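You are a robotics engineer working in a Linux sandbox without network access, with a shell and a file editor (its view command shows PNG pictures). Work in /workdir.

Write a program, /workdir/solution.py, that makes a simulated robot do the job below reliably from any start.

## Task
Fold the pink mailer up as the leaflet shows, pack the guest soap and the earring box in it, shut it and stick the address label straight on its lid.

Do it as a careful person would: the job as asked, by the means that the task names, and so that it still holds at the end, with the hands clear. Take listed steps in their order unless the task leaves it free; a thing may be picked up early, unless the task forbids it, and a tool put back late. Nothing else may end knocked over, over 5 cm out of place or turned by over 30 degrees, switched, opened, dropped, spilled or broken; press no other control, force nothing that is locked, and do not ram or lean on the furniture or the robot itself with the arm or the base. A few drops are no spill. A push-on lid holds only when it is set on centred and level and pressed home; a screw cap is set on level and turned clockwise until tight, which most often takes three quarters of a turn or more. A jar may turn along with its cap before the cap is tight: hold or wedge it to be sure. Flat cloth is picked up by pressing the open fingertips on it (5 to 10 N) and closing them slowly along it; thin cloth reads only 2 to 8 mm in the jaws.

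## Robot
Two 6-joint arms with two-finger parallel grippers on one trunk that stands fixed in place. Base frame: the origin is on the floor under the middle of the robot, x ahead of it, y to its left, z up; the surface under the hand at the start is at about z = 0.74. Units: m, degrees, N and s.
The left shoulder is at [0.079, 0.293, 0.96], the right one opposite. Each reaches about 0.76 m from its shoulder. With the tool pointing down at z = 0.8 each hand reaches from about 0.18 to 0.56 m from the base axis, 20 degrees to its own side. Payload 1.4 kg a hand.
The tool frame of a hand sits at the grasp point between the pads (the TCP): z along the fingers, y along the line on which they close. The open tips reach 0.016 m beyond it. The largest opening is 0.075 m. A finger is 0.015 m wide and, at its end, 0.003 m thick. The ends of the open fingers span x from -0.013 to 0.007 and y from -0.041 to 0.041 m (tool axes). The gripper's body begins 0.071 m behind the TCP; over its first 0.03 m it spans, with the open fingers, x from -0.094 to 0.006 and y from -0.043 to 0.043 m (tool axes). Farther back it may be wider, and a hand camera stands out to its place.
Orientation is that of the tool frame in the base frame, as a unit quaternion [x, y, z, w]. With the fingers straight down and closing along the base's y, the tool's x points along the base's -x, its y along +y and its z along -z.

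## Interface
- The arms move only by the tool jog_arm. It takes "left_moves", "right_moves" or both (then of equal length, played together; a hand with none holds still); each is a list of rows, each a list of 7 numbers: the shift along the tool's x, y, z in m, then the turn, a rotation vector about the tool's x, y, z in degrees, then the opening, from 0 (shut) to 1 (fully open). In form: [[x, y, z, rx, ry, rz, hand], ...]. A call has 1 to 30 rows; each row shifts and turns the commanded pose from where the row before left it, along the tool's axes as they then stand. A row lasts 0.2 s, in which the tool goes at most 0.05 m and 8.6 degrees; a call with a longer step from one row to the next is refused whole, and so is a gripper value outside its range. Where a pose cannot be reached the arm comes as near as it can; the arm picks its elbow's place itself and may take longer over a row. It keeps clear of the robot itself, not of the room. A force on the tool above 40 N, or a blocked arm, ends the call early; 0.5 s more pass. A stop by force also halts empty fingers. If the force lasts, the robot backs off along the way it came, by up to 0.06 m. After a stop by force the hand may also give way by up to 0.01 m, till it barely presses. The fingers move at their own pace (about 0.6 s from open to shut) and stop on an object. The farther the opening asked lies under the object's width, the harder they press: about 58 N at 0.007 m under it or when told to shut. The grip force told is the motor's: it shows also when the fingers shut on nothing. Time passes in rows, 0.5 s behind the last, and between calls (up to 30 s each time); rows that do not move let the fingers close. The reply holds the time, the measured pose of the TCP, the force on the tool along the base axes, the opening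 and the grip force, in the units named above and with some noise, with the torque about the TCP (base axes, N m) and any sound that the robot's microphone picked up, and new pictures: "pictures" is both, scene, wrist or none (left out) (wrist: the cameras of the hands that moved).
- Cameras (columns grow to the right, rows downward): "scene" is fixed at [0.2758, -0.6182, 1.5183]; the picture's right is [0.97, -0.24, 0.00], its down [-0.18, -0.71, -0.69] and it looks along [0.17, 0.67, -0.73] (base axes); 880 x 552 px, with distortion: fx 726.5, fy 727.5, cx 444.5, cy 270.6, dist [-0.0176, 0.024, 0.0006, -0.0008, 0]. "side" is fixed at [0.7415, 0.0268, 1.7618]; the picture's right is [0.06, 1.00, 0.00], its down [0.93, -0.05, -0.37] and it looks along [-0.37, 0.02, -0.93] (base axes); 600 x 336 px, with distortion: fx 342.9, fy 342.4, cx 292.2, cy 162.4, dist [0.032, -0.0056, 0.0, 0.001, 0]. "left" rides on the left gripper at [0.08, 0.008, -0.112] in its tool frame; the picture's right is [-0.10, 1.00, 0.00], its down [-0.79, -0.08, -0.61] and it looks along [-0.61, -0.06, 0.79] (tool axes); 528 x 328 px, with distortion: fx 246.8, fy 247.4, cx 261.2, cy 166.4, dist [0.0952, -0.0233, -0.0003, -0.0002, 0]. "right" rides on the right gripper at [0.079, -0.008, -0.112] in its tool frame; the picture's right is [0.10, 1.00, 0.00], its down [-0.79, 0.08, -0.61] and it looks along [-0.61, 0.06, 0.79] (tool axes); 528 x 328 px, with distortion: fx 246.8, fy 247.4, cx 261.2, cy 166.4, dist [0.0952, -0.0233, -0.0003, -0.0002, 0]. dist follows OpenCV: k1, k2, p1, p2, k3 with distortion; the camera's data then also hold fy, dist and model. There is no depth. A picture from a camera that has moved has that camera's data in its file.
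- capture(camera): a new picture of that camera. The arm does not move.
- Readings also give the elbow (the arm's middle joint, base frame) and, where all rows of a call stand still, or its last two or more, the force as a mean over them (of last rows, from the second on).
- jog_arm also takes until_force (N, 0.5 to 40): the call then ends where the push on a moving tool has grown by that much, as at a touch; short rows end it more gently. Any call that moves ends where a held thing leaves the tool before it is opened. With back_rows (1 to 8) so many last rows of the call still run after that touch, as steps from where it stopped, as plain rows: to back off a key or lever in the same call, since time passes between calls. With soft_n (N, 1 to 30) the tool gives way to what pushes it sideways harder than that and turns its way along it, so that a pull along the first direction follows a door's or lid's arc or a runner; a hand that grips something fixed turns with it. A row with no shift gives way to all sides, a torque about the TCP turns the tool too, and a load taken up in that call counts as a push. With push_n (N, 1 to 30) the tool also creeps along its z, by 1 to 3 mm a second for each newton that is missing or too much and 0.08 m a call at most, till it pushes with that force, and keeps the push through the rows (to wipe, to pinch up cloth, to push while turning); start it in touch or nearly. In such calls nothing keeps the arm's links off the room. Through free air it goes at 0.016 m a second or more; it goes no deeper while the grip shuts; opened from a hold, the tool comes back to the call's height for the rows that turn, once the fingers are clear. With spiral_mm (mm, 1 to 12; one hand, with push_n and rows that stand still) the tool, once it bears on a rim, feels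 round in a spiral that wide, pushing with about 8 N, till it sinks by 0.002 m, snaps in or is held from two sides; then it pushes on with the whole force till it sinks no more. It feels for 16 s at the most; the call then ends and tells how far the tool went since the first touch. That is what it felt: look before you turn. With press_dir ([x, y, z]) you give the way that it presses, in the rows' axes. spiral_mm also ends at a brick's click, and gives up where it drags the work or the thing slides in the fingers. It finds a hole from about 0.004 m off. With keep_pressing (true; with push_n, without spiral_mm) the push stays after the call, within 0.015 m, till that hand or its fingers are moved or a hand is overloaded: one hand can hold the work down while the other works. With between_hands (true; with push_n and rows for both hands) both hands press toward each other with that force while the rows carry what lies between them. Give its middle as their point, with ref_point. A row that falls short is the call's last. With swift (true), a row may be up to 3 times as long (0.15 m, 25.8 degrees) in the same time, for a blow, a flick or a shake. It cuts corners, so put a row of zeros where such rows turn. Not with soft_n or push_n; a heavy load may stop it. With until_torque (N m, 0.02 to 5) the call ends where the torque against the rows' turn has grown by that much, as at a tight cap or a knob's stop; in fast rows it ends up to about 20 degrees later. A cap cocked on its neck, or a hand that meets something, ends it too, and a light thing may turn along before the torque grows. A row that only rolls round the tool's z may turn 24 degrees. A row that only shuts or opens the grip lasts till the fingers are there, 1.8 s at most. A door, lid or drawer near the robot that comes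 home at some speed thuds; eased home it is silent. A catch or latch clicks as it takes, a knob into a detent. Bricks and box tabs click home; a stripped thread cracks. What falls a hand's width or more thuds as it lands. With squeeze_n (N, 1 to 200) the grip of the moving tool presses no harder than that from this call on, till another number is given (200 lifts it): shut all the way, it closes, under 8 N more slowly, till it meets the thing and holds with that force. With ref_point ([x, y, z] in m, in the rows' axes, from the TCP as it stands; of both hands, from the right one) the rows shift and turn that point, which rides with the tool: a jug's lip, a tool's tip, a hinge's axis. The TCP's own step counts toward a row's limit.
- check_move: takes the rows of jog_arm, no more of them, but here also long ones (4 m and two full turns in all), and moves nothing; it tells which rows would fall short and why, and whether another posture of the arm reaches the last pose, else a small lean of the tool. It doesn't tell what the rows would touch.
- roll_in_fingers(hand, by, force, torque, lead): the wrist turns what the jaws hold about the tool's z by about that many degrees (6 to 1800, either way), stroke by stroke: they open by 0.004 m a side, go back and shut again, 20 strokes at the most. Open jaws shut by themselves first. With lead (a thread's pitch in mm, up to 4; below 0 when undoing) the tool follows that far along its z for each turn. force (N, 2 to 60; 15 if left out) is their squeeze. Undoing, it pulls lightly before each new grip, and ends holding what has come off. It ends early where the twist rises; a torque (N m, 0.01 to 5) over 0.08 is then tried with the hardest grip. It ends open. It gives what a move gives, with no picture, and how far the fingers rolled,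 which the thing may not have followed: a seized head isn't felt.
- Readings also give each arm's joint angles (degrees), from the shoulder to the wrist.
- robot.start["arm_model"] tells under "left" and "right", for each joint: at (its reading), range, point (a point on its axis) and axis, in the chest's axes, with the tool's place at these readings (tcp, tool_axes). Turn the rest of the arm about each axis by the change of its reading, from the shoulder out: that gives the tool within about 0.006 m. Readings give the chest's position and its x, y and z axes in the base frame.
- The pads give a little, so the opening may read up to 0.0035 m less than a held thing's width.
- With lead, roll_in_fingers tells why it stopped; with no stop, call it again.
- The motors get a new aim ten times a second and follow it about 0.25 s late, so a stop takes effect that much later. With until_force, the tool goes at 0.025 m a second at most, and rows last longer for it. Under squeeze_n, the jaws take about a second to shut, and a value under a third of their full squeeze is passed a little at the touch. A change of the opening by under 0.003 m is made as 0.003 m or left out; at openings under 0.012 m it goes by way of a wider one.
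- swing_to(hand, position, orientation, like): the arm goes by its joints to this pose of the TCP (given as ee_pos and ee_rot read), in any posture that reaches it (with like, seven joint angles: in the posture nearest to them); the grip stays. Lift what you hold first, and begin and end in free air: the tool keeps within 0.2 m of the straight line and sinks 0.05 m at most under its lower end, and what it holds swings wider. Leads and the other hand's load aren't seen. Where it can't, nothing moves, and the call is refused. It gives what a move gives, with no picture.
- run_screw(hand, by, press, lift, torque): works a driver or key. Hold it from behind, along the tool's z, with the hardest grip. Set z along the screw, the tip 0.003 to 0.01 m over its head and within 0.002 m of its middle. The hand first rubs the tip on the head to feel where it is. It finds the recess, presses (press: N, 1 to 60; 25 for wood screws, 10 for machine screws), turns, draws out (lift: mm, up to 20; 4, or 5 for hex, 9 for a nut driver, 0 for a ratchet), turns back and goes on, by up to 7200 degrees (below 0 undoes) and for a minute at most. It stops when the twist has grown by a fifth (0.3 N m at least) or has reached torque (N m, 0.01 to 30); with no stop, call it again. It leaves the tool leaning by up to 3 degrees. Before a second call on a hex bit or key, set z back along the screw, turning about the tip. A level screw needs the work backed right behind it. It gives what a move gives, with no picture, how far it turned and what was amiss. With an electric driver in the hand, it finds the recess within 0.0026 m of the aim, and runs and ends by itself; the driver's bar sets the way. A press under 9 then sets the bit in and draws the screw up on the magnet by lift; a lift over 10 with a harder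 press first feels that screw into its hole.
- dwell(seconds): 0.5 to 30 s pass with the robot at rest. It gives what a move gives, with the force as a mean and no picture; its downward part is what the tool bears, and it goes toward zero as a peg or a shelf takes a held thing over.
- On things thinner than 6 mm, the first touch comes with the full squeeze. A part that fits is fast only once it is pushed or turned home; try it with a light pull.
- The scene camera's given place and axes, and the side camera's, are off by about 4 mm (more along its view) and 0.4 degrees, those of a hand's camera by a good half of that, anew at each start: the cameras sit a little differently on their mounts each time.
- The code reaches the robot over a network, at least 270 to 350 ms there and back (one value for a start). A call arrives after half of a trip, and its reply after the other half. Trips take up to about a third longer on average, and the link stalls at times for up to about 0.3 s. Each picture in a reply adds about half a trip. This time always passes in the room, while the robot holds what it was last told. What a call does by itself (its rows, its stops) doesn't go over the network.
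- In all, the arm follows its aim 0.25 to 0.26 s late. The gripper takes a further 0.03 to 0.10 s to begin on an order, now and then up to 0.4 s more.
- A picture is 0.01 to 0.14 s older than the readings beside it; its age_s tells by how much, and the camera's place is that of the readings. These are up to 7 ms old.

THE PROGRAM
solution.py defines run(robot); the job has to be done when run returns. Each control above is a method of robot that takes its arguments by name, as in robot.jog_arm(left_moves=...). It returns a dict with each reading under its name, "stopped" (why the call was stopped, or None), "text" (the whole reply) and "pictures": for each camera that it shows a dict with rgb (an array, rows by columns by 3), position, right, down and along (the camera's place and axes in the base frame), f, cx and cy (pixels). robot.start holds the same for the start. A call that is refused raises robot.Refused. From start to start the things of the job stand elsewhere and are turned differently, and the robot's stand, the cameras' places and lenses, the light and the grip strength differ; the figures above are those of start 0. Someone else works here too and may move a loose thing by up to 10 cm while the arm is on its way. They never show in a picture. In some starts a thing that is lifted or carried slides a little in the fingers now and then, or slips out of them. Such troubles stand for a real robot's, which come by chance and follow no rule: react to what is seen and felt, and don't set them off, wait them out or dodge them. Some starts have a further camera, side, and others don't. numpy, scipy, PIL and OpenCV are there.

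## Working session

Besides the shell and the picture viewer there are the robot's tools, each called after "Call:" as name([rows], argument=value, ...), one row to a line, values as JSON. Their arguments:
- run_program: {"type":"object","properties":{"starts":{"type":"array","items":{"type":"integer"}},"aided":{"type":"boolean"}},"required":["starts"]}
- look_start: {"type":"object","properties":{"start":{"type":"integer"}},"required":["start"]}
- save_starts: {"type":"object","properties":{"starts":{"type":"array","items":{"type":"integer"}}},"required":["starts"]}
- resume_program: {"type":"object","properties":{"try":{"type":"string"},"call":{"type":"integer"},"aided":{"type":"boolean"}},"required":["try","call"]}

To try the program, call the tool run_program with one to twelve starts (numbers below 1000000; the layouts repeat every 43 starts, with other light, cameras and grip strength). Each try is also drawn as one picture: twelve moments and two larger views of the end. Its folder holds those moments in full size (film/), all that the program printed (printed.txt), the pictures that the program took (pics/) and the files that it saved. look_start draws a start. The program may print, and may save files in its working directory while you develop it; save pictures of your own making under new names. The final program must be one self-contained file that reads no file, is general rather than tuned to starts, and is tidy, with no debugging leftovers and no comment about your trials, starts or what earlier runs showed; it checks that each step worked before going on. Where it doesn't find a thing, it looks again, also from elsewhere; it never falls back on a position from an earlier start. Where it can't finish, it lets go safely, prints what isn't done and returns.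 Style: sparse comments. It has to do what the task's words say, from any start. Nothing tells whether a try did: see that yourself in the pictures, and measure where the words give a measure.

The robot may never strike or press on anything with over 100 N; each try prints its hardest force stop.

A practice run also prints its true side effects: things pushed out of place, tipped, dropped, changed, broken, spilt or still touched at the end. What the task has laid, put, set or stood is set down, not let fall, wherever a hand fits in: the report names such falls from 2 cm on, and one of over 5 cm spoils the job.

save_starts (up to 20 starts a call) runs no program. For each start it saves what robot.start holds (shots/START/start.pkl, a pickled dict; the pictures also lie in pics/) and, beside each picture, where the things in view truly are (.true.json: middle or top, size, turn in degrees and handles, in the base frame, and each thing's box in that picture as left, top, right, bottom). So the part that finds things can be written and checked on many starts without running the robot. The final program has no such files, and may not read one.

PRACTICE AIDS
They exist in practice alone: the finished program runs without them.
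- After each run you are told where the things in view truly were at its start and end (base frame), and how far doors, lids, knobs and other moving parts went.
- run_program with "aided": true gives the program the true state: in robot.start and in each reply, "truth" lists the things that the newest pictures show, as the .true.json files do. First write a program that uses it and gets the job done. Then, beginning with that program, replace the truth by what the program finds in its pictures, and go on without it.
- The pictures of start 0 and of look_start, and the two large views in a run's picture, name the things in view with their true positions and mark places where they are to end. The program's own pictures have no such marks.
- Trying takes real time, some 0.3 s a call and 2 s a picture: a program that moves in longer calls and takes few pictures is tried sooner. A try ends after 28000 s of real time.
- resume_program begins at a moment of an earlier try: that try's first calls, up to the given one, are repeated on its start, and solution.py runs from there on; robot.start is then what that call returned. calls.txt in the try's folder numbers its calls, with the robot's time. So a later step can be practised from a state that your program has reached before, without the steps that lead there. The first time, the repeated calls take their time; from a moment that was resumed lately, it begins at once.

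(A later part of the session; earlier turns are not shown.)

```bash
cd /workdir; sed -n 1,470p dev/job.py
```

```text
from core import *

FEEDER, LID = 75.0, 64.0
PACK_LEAN = 32
# Width between the jaws, length and height; and places in the mailer.
SIZES = {"guest soap": (45, 70, 18), "earring box": (50, 50, 18), "label": (90, 66, 0)}
PACKING = {"guest soap": (-33, 8, 0), "earring box": (31, 8, 0)}
LID_FLAPS = ("tuck", "left wing", "right wing")


def dotted(*corners):
    return panel_rim(list(corners), 15, 0)[:, 0]


# Places on the flat blank for the fingertips that slide it.
PADS = [vec(s * x, y, CARD) for s in (-1, 1) for x, y in ((190, 0), (113, -78), (108, 165), (50, -82), (45, 238), (113, 78))]
LABEL_PLACE = pose(20 * X)
BOX_RIM = dotted(*rectangle(95, 53))

# For each part of the work: where the blank or a low part of a hand comes, the least x that leaves
# the hands room before the robot's base, and the mailer's turn.
CREASING = np.r_[OUTLINE[::3, 0], dotted((135, -120), (280, -110), (297, -20), (285, 40), (205, 115), (135, 128))], 345, 0
ROLLING = dotted((135, -160), (262, -160), (262, -15), (245, 25), (222, 54), (135, 54)), 390, 0
CLOSING = dotted((93, -52), (240, 30), (235, 70), (200, 88), (93, 88)), 395, -5


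class Stroke:
    """Rows for one hand, laid out in the mailer's frame as the path of one fingertip."""

    def __init__(self, rig, hand, R, side=(0, 0, 0), gap=0.0, frame=None):
        self.rig, self.hand, self.frame = rig, hand, frame
        self.finger = np.sign(np.round(R[:, 1] @ side, 3))
        self.p, self.R, self.gap, self.force = None, R, gap, np.zeros(3)
        self.path, self.gaps, self.forces = [], [], []
        self.floor, self.moment = rig.floor[hand], np.zeros(3)

    @property
    def M(self):
        return self.rig.M if self.frame is None else self.frame

    def tip(self, R, gap):
        return vec(np.clip(-1 - 30 * R[2, 0], -5, 4.5), self.finger * gap / 2, 16)

    def pose(self, p, R, gap):
        return placed(self.M, p + self.floor * Z, R, self.tip(R, gap))

    def add(self, rows):
        self.path += rows
        self.gaps += [self.gap] * len(rows)
        self.forces += [self.force] * len(rows)
        return self

    def arrive(self, p, height=90, step=25.0):
        gap, self.gap, self.p = self.gap, self.rig.gap[self.hand], np.asarray(p, float)
        self.add(self.rig.rise(self.hand, TABLE + height, step))
        self.gap = gap
        start = self.path[-1] if self.path else None
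        return self.add(self.rig.cross(self.hand, self.pose(p, self.R, gap), TABLE + height, step, start))

    def to(self, p=None, R=None, gap=None, force=(0, 0, 0), step=12.0, rows=1, moment=(0, 0, 0)):
        p = self.p if p is None else np.asarray(p, float)
        R, gap = self.R if R is None else R, self.gap if gap is None else gap
        p0, R0, gap0, force0, moment0, turn = self.p, self.R, self.gap, self.force, self.moment, rotvec(R @ self.R.T)
        sizes = np.linalg.norm(p - p0) / step, np.linalg.norm(turn) / 7, abs(gap - gap0) / 20, rows
        arm = self.rig.arms[self.hand]
        bend = arm.joints_for(self.pose(p, R, gap)) - arm.joints_for(self.pose(p0, R0, gap0))
        count = int(np.ceil(max(*sizes, abs(bend[:4]).max() / max(4, step / 3)) - 1e-6))
        for s in np.arange(1, count + 1) / count:
            self.p, self.R = p0 + s * (p - p0), rot(s * turn) @ R0
            self.gap, self.force = gap0 + s * (gap - gap0), force0 + s * (force - force0)
            self.moment, axes = moment0 + s * (moment - moment0), self.M[:3, :3]
            T = self.rig.command(self.hand, self.pose(self.p, self.R, self.gap),
                                 axes @ self.force, self.tip(self.R, self.gap), axes @ self.moment)
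            self.add(self.rig.line(self.hand, [T], 45, 8.4, self.path[-1] if self.path else None))
        return self

    def reached(self):
        return at(inv(self.M) @ self.rig.tool(self.hand), self.tip(self.R, self.gap)) - self.floor * Z

    def touched(self, height):
        """Takes heights from here on from the surface that the fingertip presses on."""
        error = self.reached()[2] - height
        self.floor, self.p = self.floor + error, self.p - error * Z
        sunk = 0.19 * (-self.force[2] - 10)
        self.rig.floor[self.hand] = np.clip((self.rig.floor[self.hand] + self.floor + sunk) / 2, -6, 6)

    def stay(self):
        """Goes on from where the fingertip now is."""
        self.p = self.reached() * (1, 1, 0) + self.p * Z

    def rebase(self, turned=False):
        self.R = self.M[:3, :3].T @ self.rig.tool(self.hand)[:3, :3] if turned else self.R
        self.p = self.reached()
        return self

    def by(self, d, **how):
        return self.to(self.p + d, **how)

    def wait(self, rows):
        return self.to(force=self.force, rows=rows, moment=self.moment)


class Crease:
    """A crease of the flat blank, and the upright plane in which its flap is folded."""

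    def __init__(self, origin, inward, length):
        self.origin, self.inward, self.length = vec(*origin, 0), inward, length

    def point(self, u, z):
        return self.origin + u * self.inward + z * Z

    def along(self, angle):
        return Z * sin(angle) - self.inward * cos(angle)

    def arc(self, angle, radius):
        return self.origin + Z * CARD / 2 + radius * self.along(angle)

    def tilted(self, R, tilt):
        return rot(np.cross(self.inward, Z) * tilt) @ R


def upright(body, lean):
    return facing(leaning((body, lean)), body)


def label_tab(R):
    """Where on the label's free edge a hand with these axes pinches it: at the corner toward its own bulk."""
    return vec(-32 * np.sign(R[0, 2] + 0.8 * R[0, 0]), -22, 0) + 3 * unit(R[:, 2] * (1, 1, 0))


def label_way(R, height):
    """The fingertips at the label's edge, drawn back from it, and lifted clear."""
    p, back = label_tab(R) + (height - 10 * R[2, 2]) * Z, -unit(R[:, 2] * (1, 1, 0))
    return p, p + 32 * back, p + 45 * back + 40 * Z, p + 45 * Z


def side_creases(*hands):
    return [f"{hand} {name}" for hand in hands for name in ("wall", "top", "inner")]


def turned_like(P, like, name):
    """Of a block's poses that look the same, the one nearest to like."""
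    turn = wrap(yaw_of(P) - yaw_of(like), 90 if SIZES[name][0] == SIZES[name][1] else 180)
    return flat_pose(*P[:2, 3], yaw_of(like) + turn)


def on_lid(lid, x, y=196):
    return at(panel_poses({"back": 90, "lid": lid})["lid"], (x, y, 0))


class Job(Rig):
    def __init__(self, robot):
        super().__init__(robot)
        self.angles = dict.fromkeys(NAMES, 0.0)
        self.loose, self.locked, self.things = set(), set(), {}
        self.M = self.work = self.feeder = self.leaflet = self.edge = None
        self.laid = False

    def find_blank(self):
        view = self.view("scene")
        grid = table_grid((430, 0), 400, 8, CARD)
        _, M = match_blank(view, grid, range(0, 360, 6))
        T, _, _ = view.fit(inv(view.T) @ M, OUTLINE, (12, 7, 4, 3), [30] * 3 + [2] * 3)
        M = view.T @ T
        ray = M[:3, 3] - view.T[:3, 3]
        self.M = flat_pose(*(M[:3, 3] + ray * (TABLE - M[2, 3]) / ray[2] / 2)[:2], yaw_of(M))
        self.balance("scene", self.M)

    def sight(self, calibration, hand, rough):
        """Adds a hand's picture of the flat blank and of its own fingers to the calibration."""
        view = self.view(hand)
        given = view.T
        calibration.add_fingers(hand, view, self.reading(hand))
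        view.T, M = self.camera(hand, view), self.M
        if rough:
            grid = table_grid(M[:2, 3], 330, 5, CARD)
            _, M = match_blank(view, grid, yaw_of(M) + np.arange(-12, 13, 3))
        reaches = (22, 14, 8, 5, 3, 3) if rough else (12, 7, 4, 3)
        T, info, good = view.fit(inv(view.T) @ M, OUTLINE, reaches, [25] * 3 + [5] * 3)
        if good.sum() > 40:
            calibration.add(hand, self.joints(hand), given, T, info)
        return good.sum() > 40

    def calibrate(self):
        """Returns whether both hands saw the blank well, and in one place."""
        calibration, seen = Calibration(self.arms), dict.fromkeys(HANDS, 0)
        calibration.new_place(self.M, (7, 7, 0.6))
        centre = flat_pose(np.clip(self.M[0, 3], 380, 500), np.clip(self.M[1, 3], -70, 70), -90)
        for k, (p, lean, body) in enumerate((
                ((170, -40, 170), [], (-0.8, 0.6)),
                ((175, 40, 110), [(-X, 15)], (-1, -0.4)),
                ((120, -110, 110), [(-X, 30)], (0, 1)),
                ((175, -20, 100), [(Y, 30)], (-1, 0.1)))):
            paths = {}
            for h, s in SIDE.items():
                flip = vec(s, 1, 1)
                R = facing(leaning(*lean) * flip, vec(*body, 0) * flip)
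                paths[h] = self.cross(h, self.eased(h, placed(centre, p * flip, R)), TABLE + 100)
            self.play(paths, dict.fromkeys(HANDS, OPEN), rest=1, pictures="wrist")
            for h in HANDS:
                seen[h] += self.sight(calibration, h, rough=not seen[h])
            self.M = calibration.solve()
            for h in HANDS:
                if seen[h] and h not in self.tints:
                    self.balance(h, self.M)
        return min(seen.values()) > 2 and np.mean(calibration.misfit) < 40

    def track(self, sights, unsure, starts=()):
        tracker = Tracker(sights, self.M, self.angles, self.loose)
        if starts:
            tracker.search(starts)
        return tracker.follow(unsure), tracker

    def locate(self, *unsure, free=False):
        """Brings the mailer's place and angles up to date. The creases named may stand at any angle."""
        self.loose |= set(unsure)
        sights = lambda: [Sight(self.look(hand), (1, 0.3) if free else (2, 0.8)) for hand in HANDS]
        fits = [self.track(sights(), unsure)]
        best = lambda: max(fits, key=lambda fit: fit[0])
        if best()[0] < 0.58:
            self.reply["pictures"] = {}
            fits += [self.track(sights(), unsure, starts) for starts in ((), [self.M])]
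        if best()[0] < 0.58 and free:
            starts = [self.M @ pose(R=rot(Z * turn)) for turn in (0, 45, -45, 110, -110, 180)]
            fits += [self.track(sights(), NAMES), self.track(sights() + [Sight(self.look("scene"), (5, 0.5))], unsure, starts)]
        self.share, tracker = best()
        if self.share > (0.35 if free else 0.48):
            self.M, self.angles = tracker.M, dict(zip(NAMES, tracker.angles))
            self.loose |= {name for name, leeway in zip(NAMES, tracker.leeway) if leeway > 2}
        elif free:
            raise Trouble("the mailer is not to be seen")

    def watch(self, *strokes, unsure=(), **options):
        self.run(*strokes, pictures="wrist", **options)
        self.locate(*unsure)

    def rock(self, up):
        """Expects the base to rock up on the back crease, as when the back wall is pinned, or to lie flat."""
        bend = self.angles["base"] + self.angles["back"]
        self.angles.update(base=bend * up, back=bend * (not up))

    def run(self, *strokes, **options):
        paths = {s.hand: s.path for s in strokes}
        gaps = {s.hand: [self.gap[s.hand]] + s.gaps for s in strokes}
        for s in strokes:
            s.path, s.gaps, s.forces = [], [], []
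        return self.play(paths, gaps, **options)

    def pin(self, hand, p, force=9, height=100, lean=25, tilt=8, heading=0, above=14, down=True):
        """Shut fingers, leaning away from the other hand, that press on the card."""
        inward = -SIDE[hand] * X
        R = facing(leaning((inward, lean), (Y, tilt)), inward * cos(heading) + Y * sin(heading))
        p = vec(*p, CARD)[:3]
        high = pose(Z * above) @ placed(self.M, p, R)
        R = self.M[:3, :3].T @ self.eased(hand, high)[:3, :3]
        stroke = Stroke(self, hand, R).arrive(p + (above - CARD) * Z, height)
        return stroke.to(p, step=6).to(force=-Z * force, rows=2) if down else stroke

    def aside(self, hand):
        """Takes a hand, with shut fingers, to where it is out of the way and sees the whole mailer."""
        s, square = SIDE[hand], flat_pose(*self.M[:2, 3], -90)
        if self.angles["back"] > 60:
            p, R = (s * 185, -72, 195), upright(-s * X, 30)
        else:
            p, R = (s * 205, -40, 165), upright(vec(-s * cos(25), sin(25), 0), 22)
        R = square[:3, :3].T @ self.eased(hand, placed(square, p, R))[:3, :3]
        stroke = Stroke(self, hand, R, gap=self.gap[hand], frame=square).arrive(p, 120)
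        stroke.gap = 0
        return stroke.wait(1 + int(self.gap[hand] / 40))

    def retreat(self):
        holding = {hand: self.width(hand) + 22 for hand in HANDS if self.gap[hand] < self.width(hand) - 1.5}
        if holding:
            self.play({}, holding, rest=2, squeeze_n=200)
        for tries_left in (2, 1, 0):
            try:
                self.run(*(self.aside(hand) for hand in HANDS), pictures="wrist", squeeze_n=200)
                break
            except Blocked:
                if not tries_left:
                    raise
        for hand in HANDS:
            drift = offset(inv(self.aim[hand]) @ self.reading(hand))
            if np.linalg.norm(drift[:3]) > 9 or np.linalg.norm(drift[3:]) > 3:
                self.aim[hand] = self.reading(hand)
                self.adrift.add(hand)
        self.settle()

    def clear(self, *unsure):
        self.retreat()
        self.locate(*unsure, *self.loose & {"base", "back"}, free=True)

    def stance(self, hand, crease, body, lean, *keys):
        """Tool axes for work on a crease: leaning along it no more than it takes to reach the keys (u, z, tilt)."""
        for lean in range(lean, 40, 3):
            R = upright(body, lean)
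            if self.reaches(hand, *(placed(self.M, crease.point(u, z), crease.tilted(R, tilt)) for u, z, tilt in keys)):
                return R
        raise Unreachable("a flap is out of reach")

    def catch(self, hand, crease, R, pin, push=6):
        """Sets one fingertip on the table and lets it slide up against a flat flap's cut edge."""
        length = crease.length
        stroke = Stroke(self, hand, crease.tilted(R, 4), -crease.inward, OPEN)
        stroke.arrive(crease.point(-length - 6, 10), 70).to(crease.point(-length - 6, -2), force=-7 * Z, step=5)
        self.run(stroke.wait(1))
        stroke.touched(0)
        stroke.to(crease.point(-length, 0), force=push * crease.inward - 7 * Z, rows=2)
        stroke.to(force=push * crease.inward - Z, rows=5)
        self.brace(pin, stroke)
        return stroke

    def brace(self, pin, stroke, share=0.6):
        """Lets the pinning hand lean against the stroke's push, row by row."""
        for force in stroke.forces[len(pin.path):]:
            pin.to(force=pin.force * Z - share * force * (1, 1, 0), rows=1, step=200)

    def chase(self, stroke, pin, most, within=6):
        """Pushes harder while the fingertip, measured from the pinning one, lags behind its goal."""
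        for _ in range(3):
            lag = (stroke.p - stroke.reached() - pin.p + pin.reached()) * (1, 1, 0)
            force = stroke.force + 0.25 * lag
            if np.linalg.norm(lag) < within or np.linalg.norm(stroke.force[:2]) > most - 0.5:
                return
            force[:2] *= min(1, most / np.linalg.norm(force[:2]))
            self.brace(pin, stroke.to(force=force, rows=2).wait(1), 0.8)
            self.run(stroke, pin)

    def carry(self, stroke, pin, crease, R, keys):
        """Takes a flap through the keys: angle, radius less its length, tilt, opening, thrust along it, push across it."""
        for angle, short, tilt, gap, thrust, push in keys:
            force = push * crease.along(angle + 90) - thrust * crease.along(angle)
            stroke.to(crease.arc(angle, crease.length - short) - Z, crease.tilted(R, tilt), gap, force, step=18)
        self.brace(pin, stroke)

    def let_up(self, stroke, pin, crease, start=155):
        for angle in range(start, 60, -20):
            stroke.to(crease.arc(angle, crease.length - 8), step=20)
        stroke.to(crease.arc(70, crease.length + 25), step=20)
        self.brace(pin, stroke)
        self.run(stroke, pin)

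    def fold_back_ear(self, hand, thrust=10):
        s = SIDE[hand]
        crease = Crease((s * 90, 76), -s * X, 49)
        R = self.stance(hand, crease, Y, 3, (30, 50, 0), (60, 5, 20))
        pin = self.pin(OTHER[hand], (-s * 46, 82), 20, lean=30)
        self.watch(pin, self.aside(hand))
        pin.stay()
        pin.touched(CARD)
        if self.angles[hand + " back ear"] < 12:
            stroke = self.catch(hand, crease, R, pin)
            self.carry(stroke, pin, crease, R, [(angle, 0, 4, OPEN, share * thrust, 1)
                                                for angle, share in ((8, 0.8), (20, 1), (35, 1), (50, 0.8))])
            self.carry(stroke, pin, crease, R, ((68, 0, 6, 55, 5, 2), (88, 4, 12, 35, 3, 2)))
        else:
            stroke = Stroke(self, hand, crease.tilted(R, 20), -crease.inward, 35).arrive(crease.point(-58, 4), 70)
            self.carry(stroke, pin, crease, R, [(angle, short, 20, 35, 0, 1) for angle, short in ((4, 4), (20, 7), (45, 10), (68, 10), (88, 10))])
        self.run(stroke, pin)
        self.carry(stroke, pin, crease, R, [(angle, 10, 20, 25, 0, push) for angle, push in ((108, 2), (130, 3), (150, 3), (171, 7))])
        self.run(stroke, pin)
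        self.angles[hand + " back ear"] = 90
        self.let_up(stroke, pin, crease)

    def crease_back(self, hand):
        """Bends the back wall up once, so that the base rocks off the table when that wall is pressed down."""
        stroke, lean = self.take_back_ear(hand, 0, (34, 31), 0)
        self.haul(self.work, stroke)
        turn = 62 - lean
        self.turn_back(stroke, turn)
        self.run(stroke)
        self.turn_back(stroke, -0.55 * turn, 3)
        self.angles.update(base=18, back=0)
        self.run(stroke.to(gap=36).wait(1).by(vec(0, -15, 55), step=25))

    def scoop(self, hand, crease, R, u, z, tilt=29):
        """Slides one open finger down past a raised edge at (u, z) and in under it."""
        slope = sin(tilt) / cos(tilt)
        stroke = Stroke(self, hand, crease.tilted(R, tilt), -crease.inward, OPEN)
        stroke.arrive(crease.point(u - 12 - 10 * slope, z + 10), 125)
        stroke.to(crease.point(u - 9 + (z - 8) * slope, 8), step=15)
        return stroke.to(crease.point(u + 3 + (z - 8) * slope, 8))

    def fold_front(self, hand):
        """Gets a finger under the front wall while the base is rocked up, then folds the wall right over."""
        s = SIDE[hand]
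        crease, R = Crease((s * 40, -51.5), Y, 60.5), upright(-s * X, 26)
        on_base = lambda: self.pin(OTHER[hand], (-s * 30, 21), 22, 50, lean=33, tilt=-4, heading=35, above=26)
        raised = self.angles["front"] > 25
        pin = on_base() if raised else self.pin(OTHER[hand], (-s * 25, 84), 12, lean=32, tilt=-4, heading=30, above=28)
        self.rock(not raised)
        self.watch(pin, self.aside(hand))
        pin.stay()
        _, y, z = at(self.in_panel("front"), (0, -112, 0))
        stroke = self.scoop(hand, crease, R, y + 51.5, min(z, 60))
        self.run(stroke)
        if not raised:
            pin = on_base()
            self.rock(False)
            self.angles["front"] = 12
            self.watch(pin, unsure=["front"])
            pin.stay()
        self.carry(stroke, pin, crease, R, (
            (34, 16, 28, OPEN, 0, 4), (56, 14, 28, 65, 0, 5), (76, 14, 24, 50, 0, 6),
            (94, 13, 21, 38, 0, 6), (112, 13, 21, 30, 0, 6)))
        self.run(stroke, pin)
        self.chase(stroke, pin, 10)
        self.angles["front"] = 95
        self.locate("front")
        if self.angles["front"] < 70:
            raise Trouble("the front wall did not come up")
        pin.stay()
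        self.carry(stroke, pin, crease, R, [(angle, 10, 21, 25, 0, push) for angle, push in ((134, 7), (148, 10), (158, 18))])
        self.run(stroke.wait(1), pin.to(force=-19 * Z, rows=2))
        self.run(stroke.to(crease.arc(164, 52), force=-21 * Z, rows=3).wait(2))
        self.reply = self.robot.dwell(seconds=7)
        self.angles.update({"front": 87, "left front ear": -44, "right front ear": -44})
        self.let_up(stroke, pin, crease, 135)

    def crease_side(self, hand):
        """Gets a finger under the end of a side flap while the base is rocked up, and bends the flap up."""
        s = SIDE[hand]
        self.rock(True)
        self.watch(self.pin(OTHER[hand], (-s * 30, 84), 14, 110, lean=18, tilt=-3, heading=10, above=30), self.aside(hand))
        base, flap = self.in_panel("base"), Crease((s * 93.3, -30), -s * X, 128)
        _, y, z = at(base, flap.origin)
        crease = Crease((s * 93.3, y), -s * X, 128)
        R = self.stance(hand, crease, Y, 3, (-130, 8, 29))
        stroke = self.scoop(hand, crease, R, -128, z + 128 * sin(self.angles[hand + " wall"]))
        for angle, radius in ((2, 112), (14, 110), (28, 110), (42, 110), (55, 110), (67, 110), (78, 110)):
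            stroke.to(at(base, flap.arc(angle, radius)), force=1.5 * flap.along(angle + 90), step=22)
        self.run(stroke)
        self.angles[hand + " wall"] = 34
        self.run(stroke.to(at(base, flap.arc(56, 116)), step=25).to(at(base, flap.arc(46, 160)), step=22))

    def fold_front_ear(self, hand):
        s = SIDE[hand]
        if self.angles[OTHER[hand] + " front ear"] > 45:
            pin = self.pin(OTHER[hand], (-s * 48, 20), 17, lean=27, above=22)
        else:
            # The fingers' taper keeps the wall from leaning in, where its ear would catch on the side flap.
            pin = self.pin(OTHER[hand], (-s * 55, -12), 0, lean=32, tilt=0, above=22, down=False)
            pin.to((-s * 55, -34, 12), step=8).to((-s * 55, -34, CARD)).to(force=-17 * Z, rows=2)
        self.rock(False)
        self.watch(pin, self.aside(hand))
        lean = max(0.0, 58 * cos(self.angles["front"]))
        key = lambda x, y, z, tilt, gap: ((s * x, y, z), rot(X * tilt) @ upright(-s * X, 28), gap)
        way = [key(120, -97 - lean, 17, 12, 0), key(128, -78, 16, 14, 0), key(134, -56, 16, 18, 0), key(130, -36, 17, 18, 0),
               key(118, -22, 22, 14, 42 + lean), key(97, -16, 26, 6, 42 + lean / 2), key(75, -22, 28, 0, 35),
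               key(62, -34, 28, 0, 22)]
        stroke = Stroke(self, hand, way[0][1], Y).arrive(way[0][0])
        for k in way[1:]:
            stroke.to(*k)
        self.run(stroke.to(*key(58, -48, 28, 0, 4)).wait(1))
        self.angles[hand + " front ear"] = 92
        for p, R, gap in way[:3:-1]:
            stroke.to(p, R, gap + 3, step=18)
        self.run(stroke.by(Z * 65, step=30))

    def take_back_ear(self, hand, angle, spot, lean):
        """Pinches a back ear at a spot (along the wall, off the wall) while the back wall stands at that angle."""
        p = at(panel_poses({"back": angle})["back"], (SIDE[hand] * 88.5, 51.5 + spot[0], spot[1]))
        while lean < 20 and not self.reaches(hand, *(placed(M, p + 40 * Z, upright(Y, lean)) for M in (self.M, self.work))):
            lean += 2
        stroke = Stroke(self, hand, upright(Y, lean), gap=36).arrive(p, 115)
        self.run(stroke.to(gap=0).wait(1), squeeze_n=200)
        return stroke, lean

    def astray(self, goal, shift, turn):
        d = inv(self.M) @ goal
```

```bash
cd /workdir; sed -n 470,860p dev/job.py
```

```text
        d = inv(self.M) @ goal
        return np.linalg.norm(d[:2, 3]) > shift or abs(yaw_of(d)) > turn

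    def haul(self, goal, *strokes):
        """Slides the mailer to the goal by what the strokes' fingers hold."""
        for _ in range(2):
            if self.astray(goal, 10, 3):
                T = inv(self.M) @ goal
                for stroke in strokes:
                    stroke.to(at(T, stroke.p), T[:3, :3] @ stroke.R, force=-2 * Z, step=14).wait(1)
                self.M = goal
                self.watch(*strokes)
                for stroke in strokes:
                    stroke.rebase(True)

    def square(self):
        hand = "right" if self.angles["right back ear"] > 70 else "left"
        stroke, _ = self.take_back_ear(hand, self.angles["back"], (34, 31), 0)
        self.haul(self.work, stroke)
        self.run(stroke.to(gap=36).wait(1).by(vec(0, -10, 55), step=25))

    def turn_back(self, stroke, by, steps=10, force=3):
        T = about(vec(0, 51.5, CARD / 2), X * by / steps)
        for _ in range(steps):
            stroke.to(at(T, stroke.p), T[:3, :3] @ stroke.R, force=-force * Z)

    def trim_back(self, stroke):
        """Leaves the lid leaning back a little, so that its wings stay clear of the side flaps."""
        for _ in range(4):
            lack = 87 - self.angles["back"] - max(self.angles["lid"], 0) / 2
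            if abs(lack) < 1.7:
                return
            self.turn_back(stroke, np.clip(1.2 * lack, -8, 15), 2, 14)
            self.angles["back"] += np.clip(lack, -6, 12)
            self.watch(stroke.wait(1))

    def raise_back(self, hand):
        """Turns the back wall up by its ears, hand over hand; this hand ends holding it down."""
        angle = self.angles["back"] * (self.angles["back"] > 28)
        first, lean = self.take_back_ear(OTHER[hand], angle, (34, 31), 0)
        if not angle:
            self.haul(self.work, first)
        turn = max(0, 56 - lean - angle)
        self.turn_back(first, turn)
        self.angles.update(base=0, back=angle + turn)
        self.watch(first, unsure=["back"])
        second, _ = self.take_back_ear(hand, self.angles["back"], (38, 27), 4)
        self.haul(self.place_for(*ROLLING), first.rebase(True), second)
        self.run(first.to(gap=36).wait(1).by(vec(0, -12, 50), step=25))
        self.turn_back(second, 91 - self.angles["back"])
        self.angles["back"] = 86
        self.watch(second.to(force=-14 * Z, rows=2), self.aside(OTHER[hand]), unsure=["back", "lid"])
        if self.angles["back"] < 84:
            self.turn_back(second, min(20, 93 - self.angles["back"]))
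            self.angles["back"] = 86
        self.watch(second.to(force=-16 * Z, rows=2).wait(1))
        return second

    def trim_front(self, hand):
        """Nudges the front wall upright, so that its ears leave room for the side walls' tops."""
        s = SIDE[hand]
        for force in (1.5, 3, 5):
            stroke = Stroke(self, hand, rot(X * 24) @ upright(-s * X, 25)).arrive((s * 40, -78, 46), 80)
            self.run(stroke.to((s * 40, -53, 46), force=force * Y, step=7).wait(2))
            self.watch(stroke.to((s * 40, -80, 52), step=10).by(vec(s * 40, 0, 50), step=25))
            if self.angles["front"] > 86:
                return

    def roll_side(self, hand):
        """Scoops a side flap up and turns its inner wall over the ears, down into the box."""
        s = SIDE[hand]
        crease, R = Crease((s * 93.3, 18), -s * X, 61), upright(Y, 48)
        low, self.clicks = np.clip(self.angles[hand + " wall"] - 9, 4, 40), 0
        stroke = Stroke(self, hand, crease.tilted(R, 42), crease.inward).arrive(crease.arc(low, 146), 125)
        self.run(stroke.to(crease.arc(low, 112)))
        for angle, radius, gap in ((25, 110, 0), (40, 110, 0), (54, 108, 10), (68, 103, 30), (82, 98, 50), (94, 95, 62)):
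            if angle > low:
                stroke.to(crease.arc(angle, radius), gap=gap, step=16)
        self.run(stroke.to(crease.point(24, 92), gap=70).to(crease.point(40, 78), crease.tilted(R, 40), 70))
        for u, z, tilt, gap in ((50, 57, 24, 63), (49, 36, 10, 56), (40, 25, 2, 46), (29, 22, 0, 35)):
            stroke.to(crease.point(u, z), crease.tilted(R, tilt), gap)
        self.run(stroke, squeeze_n=200)
        self.angles.update(zip(side_creases(hand), (89, 84, 94)))
        self.watch(stroke.to(crease.point(21, 21) - 4 * Y, upright(Y, 44), 25, rows=2).wait(1), unsure=[hand + " wall"])
        if self.angles[hand + " wall"] < 72 and not self.clicks:
            raise Trouble("a side wall did not come up")
        stroke.p, stroke.finger = stroke.p + s * X * stroke.gap / 2, 0
        return stroke

    def side_bend(self, hand):
        return sum(self.angles[name] for name in side_creases(hand))

    def astride_side(self, hand):
        """Sets the fingers astride a side, rolling it first unless it already hangs in the box."""
        if self.angles[hand + " wall"] < 60 or self.side_bend(hand) < 215:
            return self.roll_side(hand)
        s, self.clicks = SIDE[hand], 0
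        stroke = Stroke(self, hand, upright(Y, 44), gap=62).arrive((s * 90, 0, 85), 125)
        self.run(stroke.to((s * 90, 14, 45)).to((s * 88, 14, 21), gap=25).wait(1))
        return stroke

    def shut_on_side(self, stroke, squeeze, force=4):
        stroke.gap = 0
        stroke.to(stroke.p * (0, 1, 1) + SIDE[stroke.hand] * 90 * X).wait(2)
        self.run(stroke.to(force=-force * Z, rows=2).wait(2), squeeze_n=squeeze)
        return self.clicks

    def stroke_side(self, stroke, squeeze, roll):
        """Strokes down with a light pinch, which draws the inner wall along till its tab clicks home."""
        s = SIDE[stroke.hand]
        self.run(stroke.to(rows=2).wait(2), squeeze_n=squeeze)
        R = rot(-s * roll * Y) @ stroke.R
        for force in (1.1 * squeeze, 1.1 * squeeze + 5):
            stroke.by(-5 * Z, R=R, force=-force * Z, moment=-s * Y * 0.04 * squeeze * (roll > 0), rows=4)
            self.run(stroke.wait(1))
        stroke.rebase(True).R = rot(s * roll * Y) @ stroke.R
        self.run(stroke.to(force=-10 * Z, rows=2).wait(2), squeeze_n=200)
        return self.clicks

    def open_on_side(self, stroke, height):
        stroke.to(rows=1).to(gap=21).wait(2).to((SIDE[stroke.hand] * 87, 14, height), upright(Y, 44), step=8)
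        self.run(stroke.wait(1))

    def lock_side(self, stroke):
        """Pinches the two walls of a side together, in several ways, till the tab clicks into its slot."""
        locked = self.shut_on_side(stroke, 200, 10) or stroke.hand in self.locked or self.stroke_side(stroke, 10, 0)
        for squeeze, roll in ((14, 7), (10, 0)):
            if not locked:
                self.open_on_side(stroke, 32)
                self.shut_on_side(stroke, squeeze)
                locked = self.stroke_side(stroke, squeeze, roll)
        if locked:
            self.locked.add(stroke.hand)

    def let_go(self, stroke, gap=30):
        stroke.to(rows=1).to(gap=gap).wait(1)
        self.run(stroke.by(vec(0, -16, 75), step=25))

    def first_side(self):
        hold = self.raise_back("right")
        self.trim_front("left")
        self.trim_back(hold.rebase(True))
        stroke = self.roll_side("left")
        self.turn_back(hold, np.clip(91 - self.angles["back"], 1, 8), 2, 16)
        self.run(hold.wait(1))
        self.lock_side(stroke)
        self.let_go(hold)
        return stroke

    def build_walls(self):
        hand = max(HANDS, key=self.side_bend)
        if self.side_bend(hand) < 215 or self.angles["back"] < 78:
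            first = self.first_side()
        else:
            first = self.astride_side(hand)
            self.lock_side(first)
        self.locate()
        second = self.astride_side(OTHER[first.hand])
        self.lock_side(second)
        if first.hand not in self.locked:
            self.clicks = 0
            self.open_on_side(first, 21)
            self.lock_side(first)
        self.locate()
        if len(self.locked) == 2:
            self.haul(self.place_for(*CLOSING), first.rebase(True), second.rebase(True))
        self.let_go(first, 24)
        self.let_go(second, 24)

    def walled(self):
        return all(self.angles[hand + " wall"] > 82 and (hand in self.locked or self.side_bend(hand) > 264) for hand in HANDS)

    def in_panel(self, name):
        return panel_poses(self.angles)[name]

    def lid_axes(self, hand, lean):
        """Tool axes that close across the standing lid, with the fingers leaning in from the hand's side."""
        s = SIDE[hand]
        return self.in_panel("lid")[:3, :3] @ facing(vec(-s * sin(lean), -cos(lean), 0), vec(-s, 1, 0))

    def hold_lid(self, hand):
        """Pinches the standing lid from the side. Returns the stroke and its way out."""
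        s, F, wing = SIDE[hand], self.in_panel("lid"), self.angles[hand + " wing"]
        if wing > 40:
            return self.fold_wing(hand, None)
        bulge = 45 * sin(max(wing, 0))
        way = [(at(F, (s * x, y, 1.5 + share * bulge / 2)), self.lid_axes(hand, lean), 44 + share * bulge)
               for x, y, lean, share in ((152, 200, 48, 1), (108, 168, 52, 1), (64, 154, 68, 0))]
        stroke = Stroke(self, hand, way[0][1], gap=way[0][2]).arrive(way[0][0], 140)
        stroke.to(*way[1], step=20).to(*way[2], step=20)
        self.watch(stroke.to(gap=0).wait(1), squeeze_n=200)
        return stroke, [(None, None, 40), *way[1::-1]]

    def sweep_flap(self, hand, holder, hinge, out, lean, push, radius, reach):
        """One finger sweeps a flap of the standing lid round its crease. Returns the stroke and its keys."""
        F = self.in_panel("lid")
        along = lambda angle: F[:3, :3] @ (out * cos(angle) + Z * sin(angle))

        def key(angle, more, gap):
            R = rot(X * np.interp(angle, (-12, 70), (18, 0))) @ self.lid_axes(hand, np.interp(angle, (75, 140), (50, lean)))
            return at(F, (*hinge, CARD / 2)) + (radius + more) * along(angle), R, gap

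        def run(share):
            if holder:
                self.brace(holder, stroke, share)
            self.run(stroke, *[holder] * bool(holder))

        p, R, _ = key(-24, 76 - radius, 0)
        stroke = Stroke(self, hand, R, F[:3, 2]).arrive(p, 110).to(*key(-36, 8, 0), step=18)
        for angle, more, gap, share in ((-12, 0, 0, 0.3), (8, -1, 18, 0.6), (30, 0, 34, 0.9), (51, reach, 50, 1)):
            stroke.to(*key(angle, more, gap), force=share * push * along(90))
        if push > 4:
            stroke.wait(1)
            run(0.8)
            self.chase(stroke, holder, 11)
        ahead = stroke.force
        for angle, more, gap, share in ((72, reach / 2, 56, 0.8), (92, 1, 58, 0.5), (110, 1, 56, 0.2), (self.SWEEP, 1, 48, 0)):
            stroke.to(*key(angle, more, gap), force=share * ahead - push * (1 - share) * along(0))
        run(0.8)
        return stroke, key

    def leave(self, stroke, way):
        for key in way:
            stroke.to(*key, step=18)
        self.run(stroke)
        self.angles[stroke.hand + " wing"] = min(self.angles[stroke.hand + " wing"], 93)

    def fold_tuck(self):
        holder, way_out = self.hold_lid("left")
        stroke, key = self.sweep_flap("right", holder, (30, 212.1), Y, 55, 5.5 if self.angles["tuck"] < 12 else 3.5, 36, 8)
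        self.angles["tuck"] = 62
        self.run(stroke.to(*key(105, 0, 46)).to(*key(70, 6, 52), step=18).to(*key(28, 46, 52), step=18), holder.to(rows=2))
        self.leave(holder, way_out)

    def fold_wing(self, hand, holder):
        """Sweeps a wing over and pinches it flat to the lid. Returns the stroke and its way out."""
        s = SIDE[hand]
        for push in (1.2, 3):
            stroke, key = self.sweep_flap(hand, holder, (s * 82.1, 156), s * X, 70, push, 32, 1)
            stroke.to(*key(150, 0, 24)).gap = 0
            self.run(stroke.to(*key(175, 0, 0), rows=2).wait(2), *[holder.to(rows=2)] if holder else [], squeeze_n=200)
            way_out = [key(*k) for k in ((140, 0, 32), (105, 4, 46), (70, 10, 52), (28, 50, 52))]
            if self.width(hand) > 4.2:
                self.angles[hand + " wing"] = 175
                self.loose.discard(hand + " wing")
                return stroke, way_out
            self.leave(stroke, way_out)
        raise Trouble("a wing did not fold")

    def fold_wings(self):
        hands = [hand for hand in HANDS[::-1] if self.angles[hand + " wing"] < 78]
        holder, way_out = self.hold_lid(OTHER[hands[0]])
        for hand in hands:
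            folder = self.fold_wing(hand, holder)
            self.leave(holder, way_out)
            holder, way_out = folder
            self.locate()
        self.leave(holder, way_out)

    def shut_lid(self, hand):
        """Pinches lid and tuck flap together, steers the flap in behind the front wall and presses the lid home."""
        s, R = SIDE[hand], upright(-SIDE[hand] * X, 30)

        def astride(lid, gap, tuck=114):
            tilt = rot(X * max(0, lid - 32))
            return at(panel_poses({"back": 90, "lid": lid, "tuck": tuck})["tuck"], (s * 50, 252, 0)) + tilt[:, 1] * gap / 2, tilt @ R

        thrust = lambda lid: 3.5 * vec(0, sin(lid), -cos(lid))
        lid = self.lid_angle()
        p, axes = astride(lid, 52)
        stroke = Stroke(self, hand, axes, gap=52).arrive(p + 48 * Z, 200)
        self.run(stroke.to(p, step=10).wait(1))
        for angle in np.arange(lid, max(lid, 30) + 1, 6):
            stroke.to(*astride(angle, 52, np.interp(angle, (0, 14, 30), (122, 124, 118))), force=thrust(angle))
        self.run(stroke.wait(1))
        stroke.gap = 0
        self.run(stroke.wait(4), squeeze_n=9)
        for angle in (36, 42, 48, 53, 58, 62, 66):
            stroke.to(*astride(angle, 40), force=thrust(angle), step=9)
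        self.run(stroke.wait(1))
        self.angles.update(lid=62, tuck=114)
        self.locate("lid")
        lid = np.clip(self.angles["lid"], 52, 72)
        press = self.pin(OTHER[hand], on_lid(lid, -s * 52, 190), 0, 130, lean=33, tilt=0, above=20, down=False)
        for angle in np.linspace(lid, 76, 3):
            press.to(on_lid(angle, -s * 52, 190), force=-4 * Z, step=6)
        self.run(press.wait(1), stroke.to(rows=len(press.path) + 2))
        stroke.rebase(True).gap = self.width(hand)
        self.run(stroke.to(gap=stroke.gap + 14, rows=2).wait(1).by(-45 * stroke.R[:, 2], step=15), squeeze_n=200)
        for angle in (80, 84, 87):
            press.to(on_lid(angle, -s * 52, 190), force=-6 * Z, step=5)
        self.run(press.wait(1))
        self.angles.update(lid=84, tuck=96)
        self.press_lid(press)

    def press_lid(self, *pins):
        """Presses a lid whose flaps are in home along its front edge, with both hands."""
        lid = min(90, self.lid_angle())
        busy = [pin.hand for pin in pins]
        pins += tuple(self.pin(hand, on_lid(lid, 52 * s), 0, 130, lean=33, tilt=0, above=22, down=False)
                      for hand, s in SIDE.items() if hand not in busy)
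        self.run(*pins)
        for pin in pins:
            for angle in np.linspace(lid, 90, 4):
                pin.to(on_lid(angle, 52 * SIDE[pin.hand]), force=-5 * Z, step=8)
        self.run(*(pin.wait(1) for pin in pins))
        for pin in pins:
            pin.rebase().to(force=-17 * Z, rows=4).wait(2)
        self.run(*pins)
        self.reply = self.robot.dwell(seconds=self.DWELL)
        self.angles.update(lid=89, tuck=92)
        self.run(*(pin.to(rows=2).by(15 * Z, step=5).by(40 * Z, step=20) for pin in pins))

    def lid_angle(self):
        return self.angles["lid"] + self.angles["back"] - 90

    def tucked(self):
        return self.lid_angle() > 62 and at(self.in_panel("tuck"), (0, 267, 0))[1] > -58

    def close_lid(self):
        return self.press_lid() if self.tucked() else self.shut_lid("left")

    def grips(self, name, leans, skews=(0,)):
        """Frames on a thing (the jaws close along X) and leans with which the left hand reaches it."""
        width, length, _ = SIZES[name]
        others = [P[:3, 3] for other, P in self.things.items() if other != name]
        for skew, lean in itertools.product(skews, leans):
            frames = [self.things[name] @ pose(R=rot(Z * (turn + skew))) for turn in range(0, 360, 90 if width == length else 180)]
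            crowding = lambda F: sum(max(0, 50 - np.linalg.norm(at(F, (x, 4, 0)) - p)) for p in others for x in (-42, 42))
            for F in sorted(frames, key=lambda F: abs(wrap(yaw_of(F) + 120)) + 8 * crowding(F)):
                if self.reaches("left", *(placed(F, (0, 4, z), upright(Y, lean)) for z in (6, 60)), room=10):
                    yield F, lean

    def take(self, name, leans, skews=(0,)):
        """Picks a thing up a little. Returns the stroke and the hand's lean."""
        score = 0
        for _ in range(4):
            F, lean = next(self.grips(name, leans, skews), (None, None))
            if F is None:
                raise Unreachable(f"the {name} is out of reach")
            stroke = Stroke(self, "left", upright(Y, lean), gap=OPEN, frame=F).arrive((0, 4, 42), 42 if score > 0.5 else 100)
            self.run(stroke.wait(1), pictures="wrist", squeeze_n=200)
            before = self.things[name]
            score, P = find_block([self.look("left")], name, SIZES[name], 0, before[:2, 3], 110)
            self.things[name] = turned_like(P if score > 0.5 else self.seek(name, [], before), before, name)
            if score > 0.5 and np.linalg.norm((inv(before) @ self.things[name])[:2, 3]) < 9:
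                break
        else:
            raise Trouble(f"the {name} does not stay put")
        stroke.frame = self.things[name] @ inv(before) @ F
        self.run(stroke.to((0, 4, 30)).to((0, 4, 6)).wait(1))
        stroke.gap = 0
        self.run(stroke.wait(6), squeeze_n=13)
        self.check_hold(name, self.run(stroke.by(Z * 30).wait(1)))
        return stroke, lean

    def holds(self, name):
        return self.gap["left"] < 10 and abs(self.width("left") - SIZES[name][0] - 2) < 8

    def check_hold(self, name, kept):
        if not kept or not self.holds(name):
            raise Trouble(f"the {name} is not in the fingers")

    def put(self, name, stroke, height):
        self.check_hold(name, self.run(stroke.to((0, 4, height + 16), step=14).to((0, 4, height + 6), force=-2 * Z, step=5).wait(1)))
        self.things[name] = stroke.M
        self.run(stroke.rebase().to(rows=1).to(gap=self.width("left") + 10, rows=1).wait(3))

    def in_the_way(self, P, way):
        shapes = [np.array(panel[3], np.float32) for panel in PANELS.values()]
        points = [tuple(at(inv(M), P[:3, 3])[:2]) for M in way]
        return max(cv2.pointPolygonTest(shape, p, True) for shape in shapes for p in points) > -62

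    def park(self, name, way):
        """Sets a thing down where the blank will not touch it and where it can be taken for packing."""
        others = [P[:3, 3] for other, P in self.things.items() if other != name]
        spots = [flat_pose(x, y, 0) for y in (330, 365, 400, 435, 470) for x in (390, 440, 490, 540)]
        spot = min(spots, key=lambda P: 100 * self.in_the_way(P, way) + sum(max(0, 105 - np.linalg.norm(P[:3, 3] - p)) for p in others))
        stroke, lean = self.take(name, (10, 20, 0, 30, -12, 40, -24, 50), (0, 15, -15, 30, -30))
        for F in (spot @ pose(R=rot(Z * yaw)) for yaw in (-110, -90, -135, -70, -160, -45)):
            if self.reaches("left", *(placed(F, (0, 4, z), upright(Y, a)) for z in (6, 60) for a in (lean, PACK_LEAN)), room=10):
                break
        else:
            F = stroke.M
        stroke = Stroke(self, "left", stroke.R, frame=F).arrive((0, 4, 36), 36)
        self.put(name, stroke, 0)
        self.run(stroke.by(Z * 45, step=23), squeeze_n=200)

    def pack(self, name):
        if self.inside(name):
            return self.shift_back(name)
```

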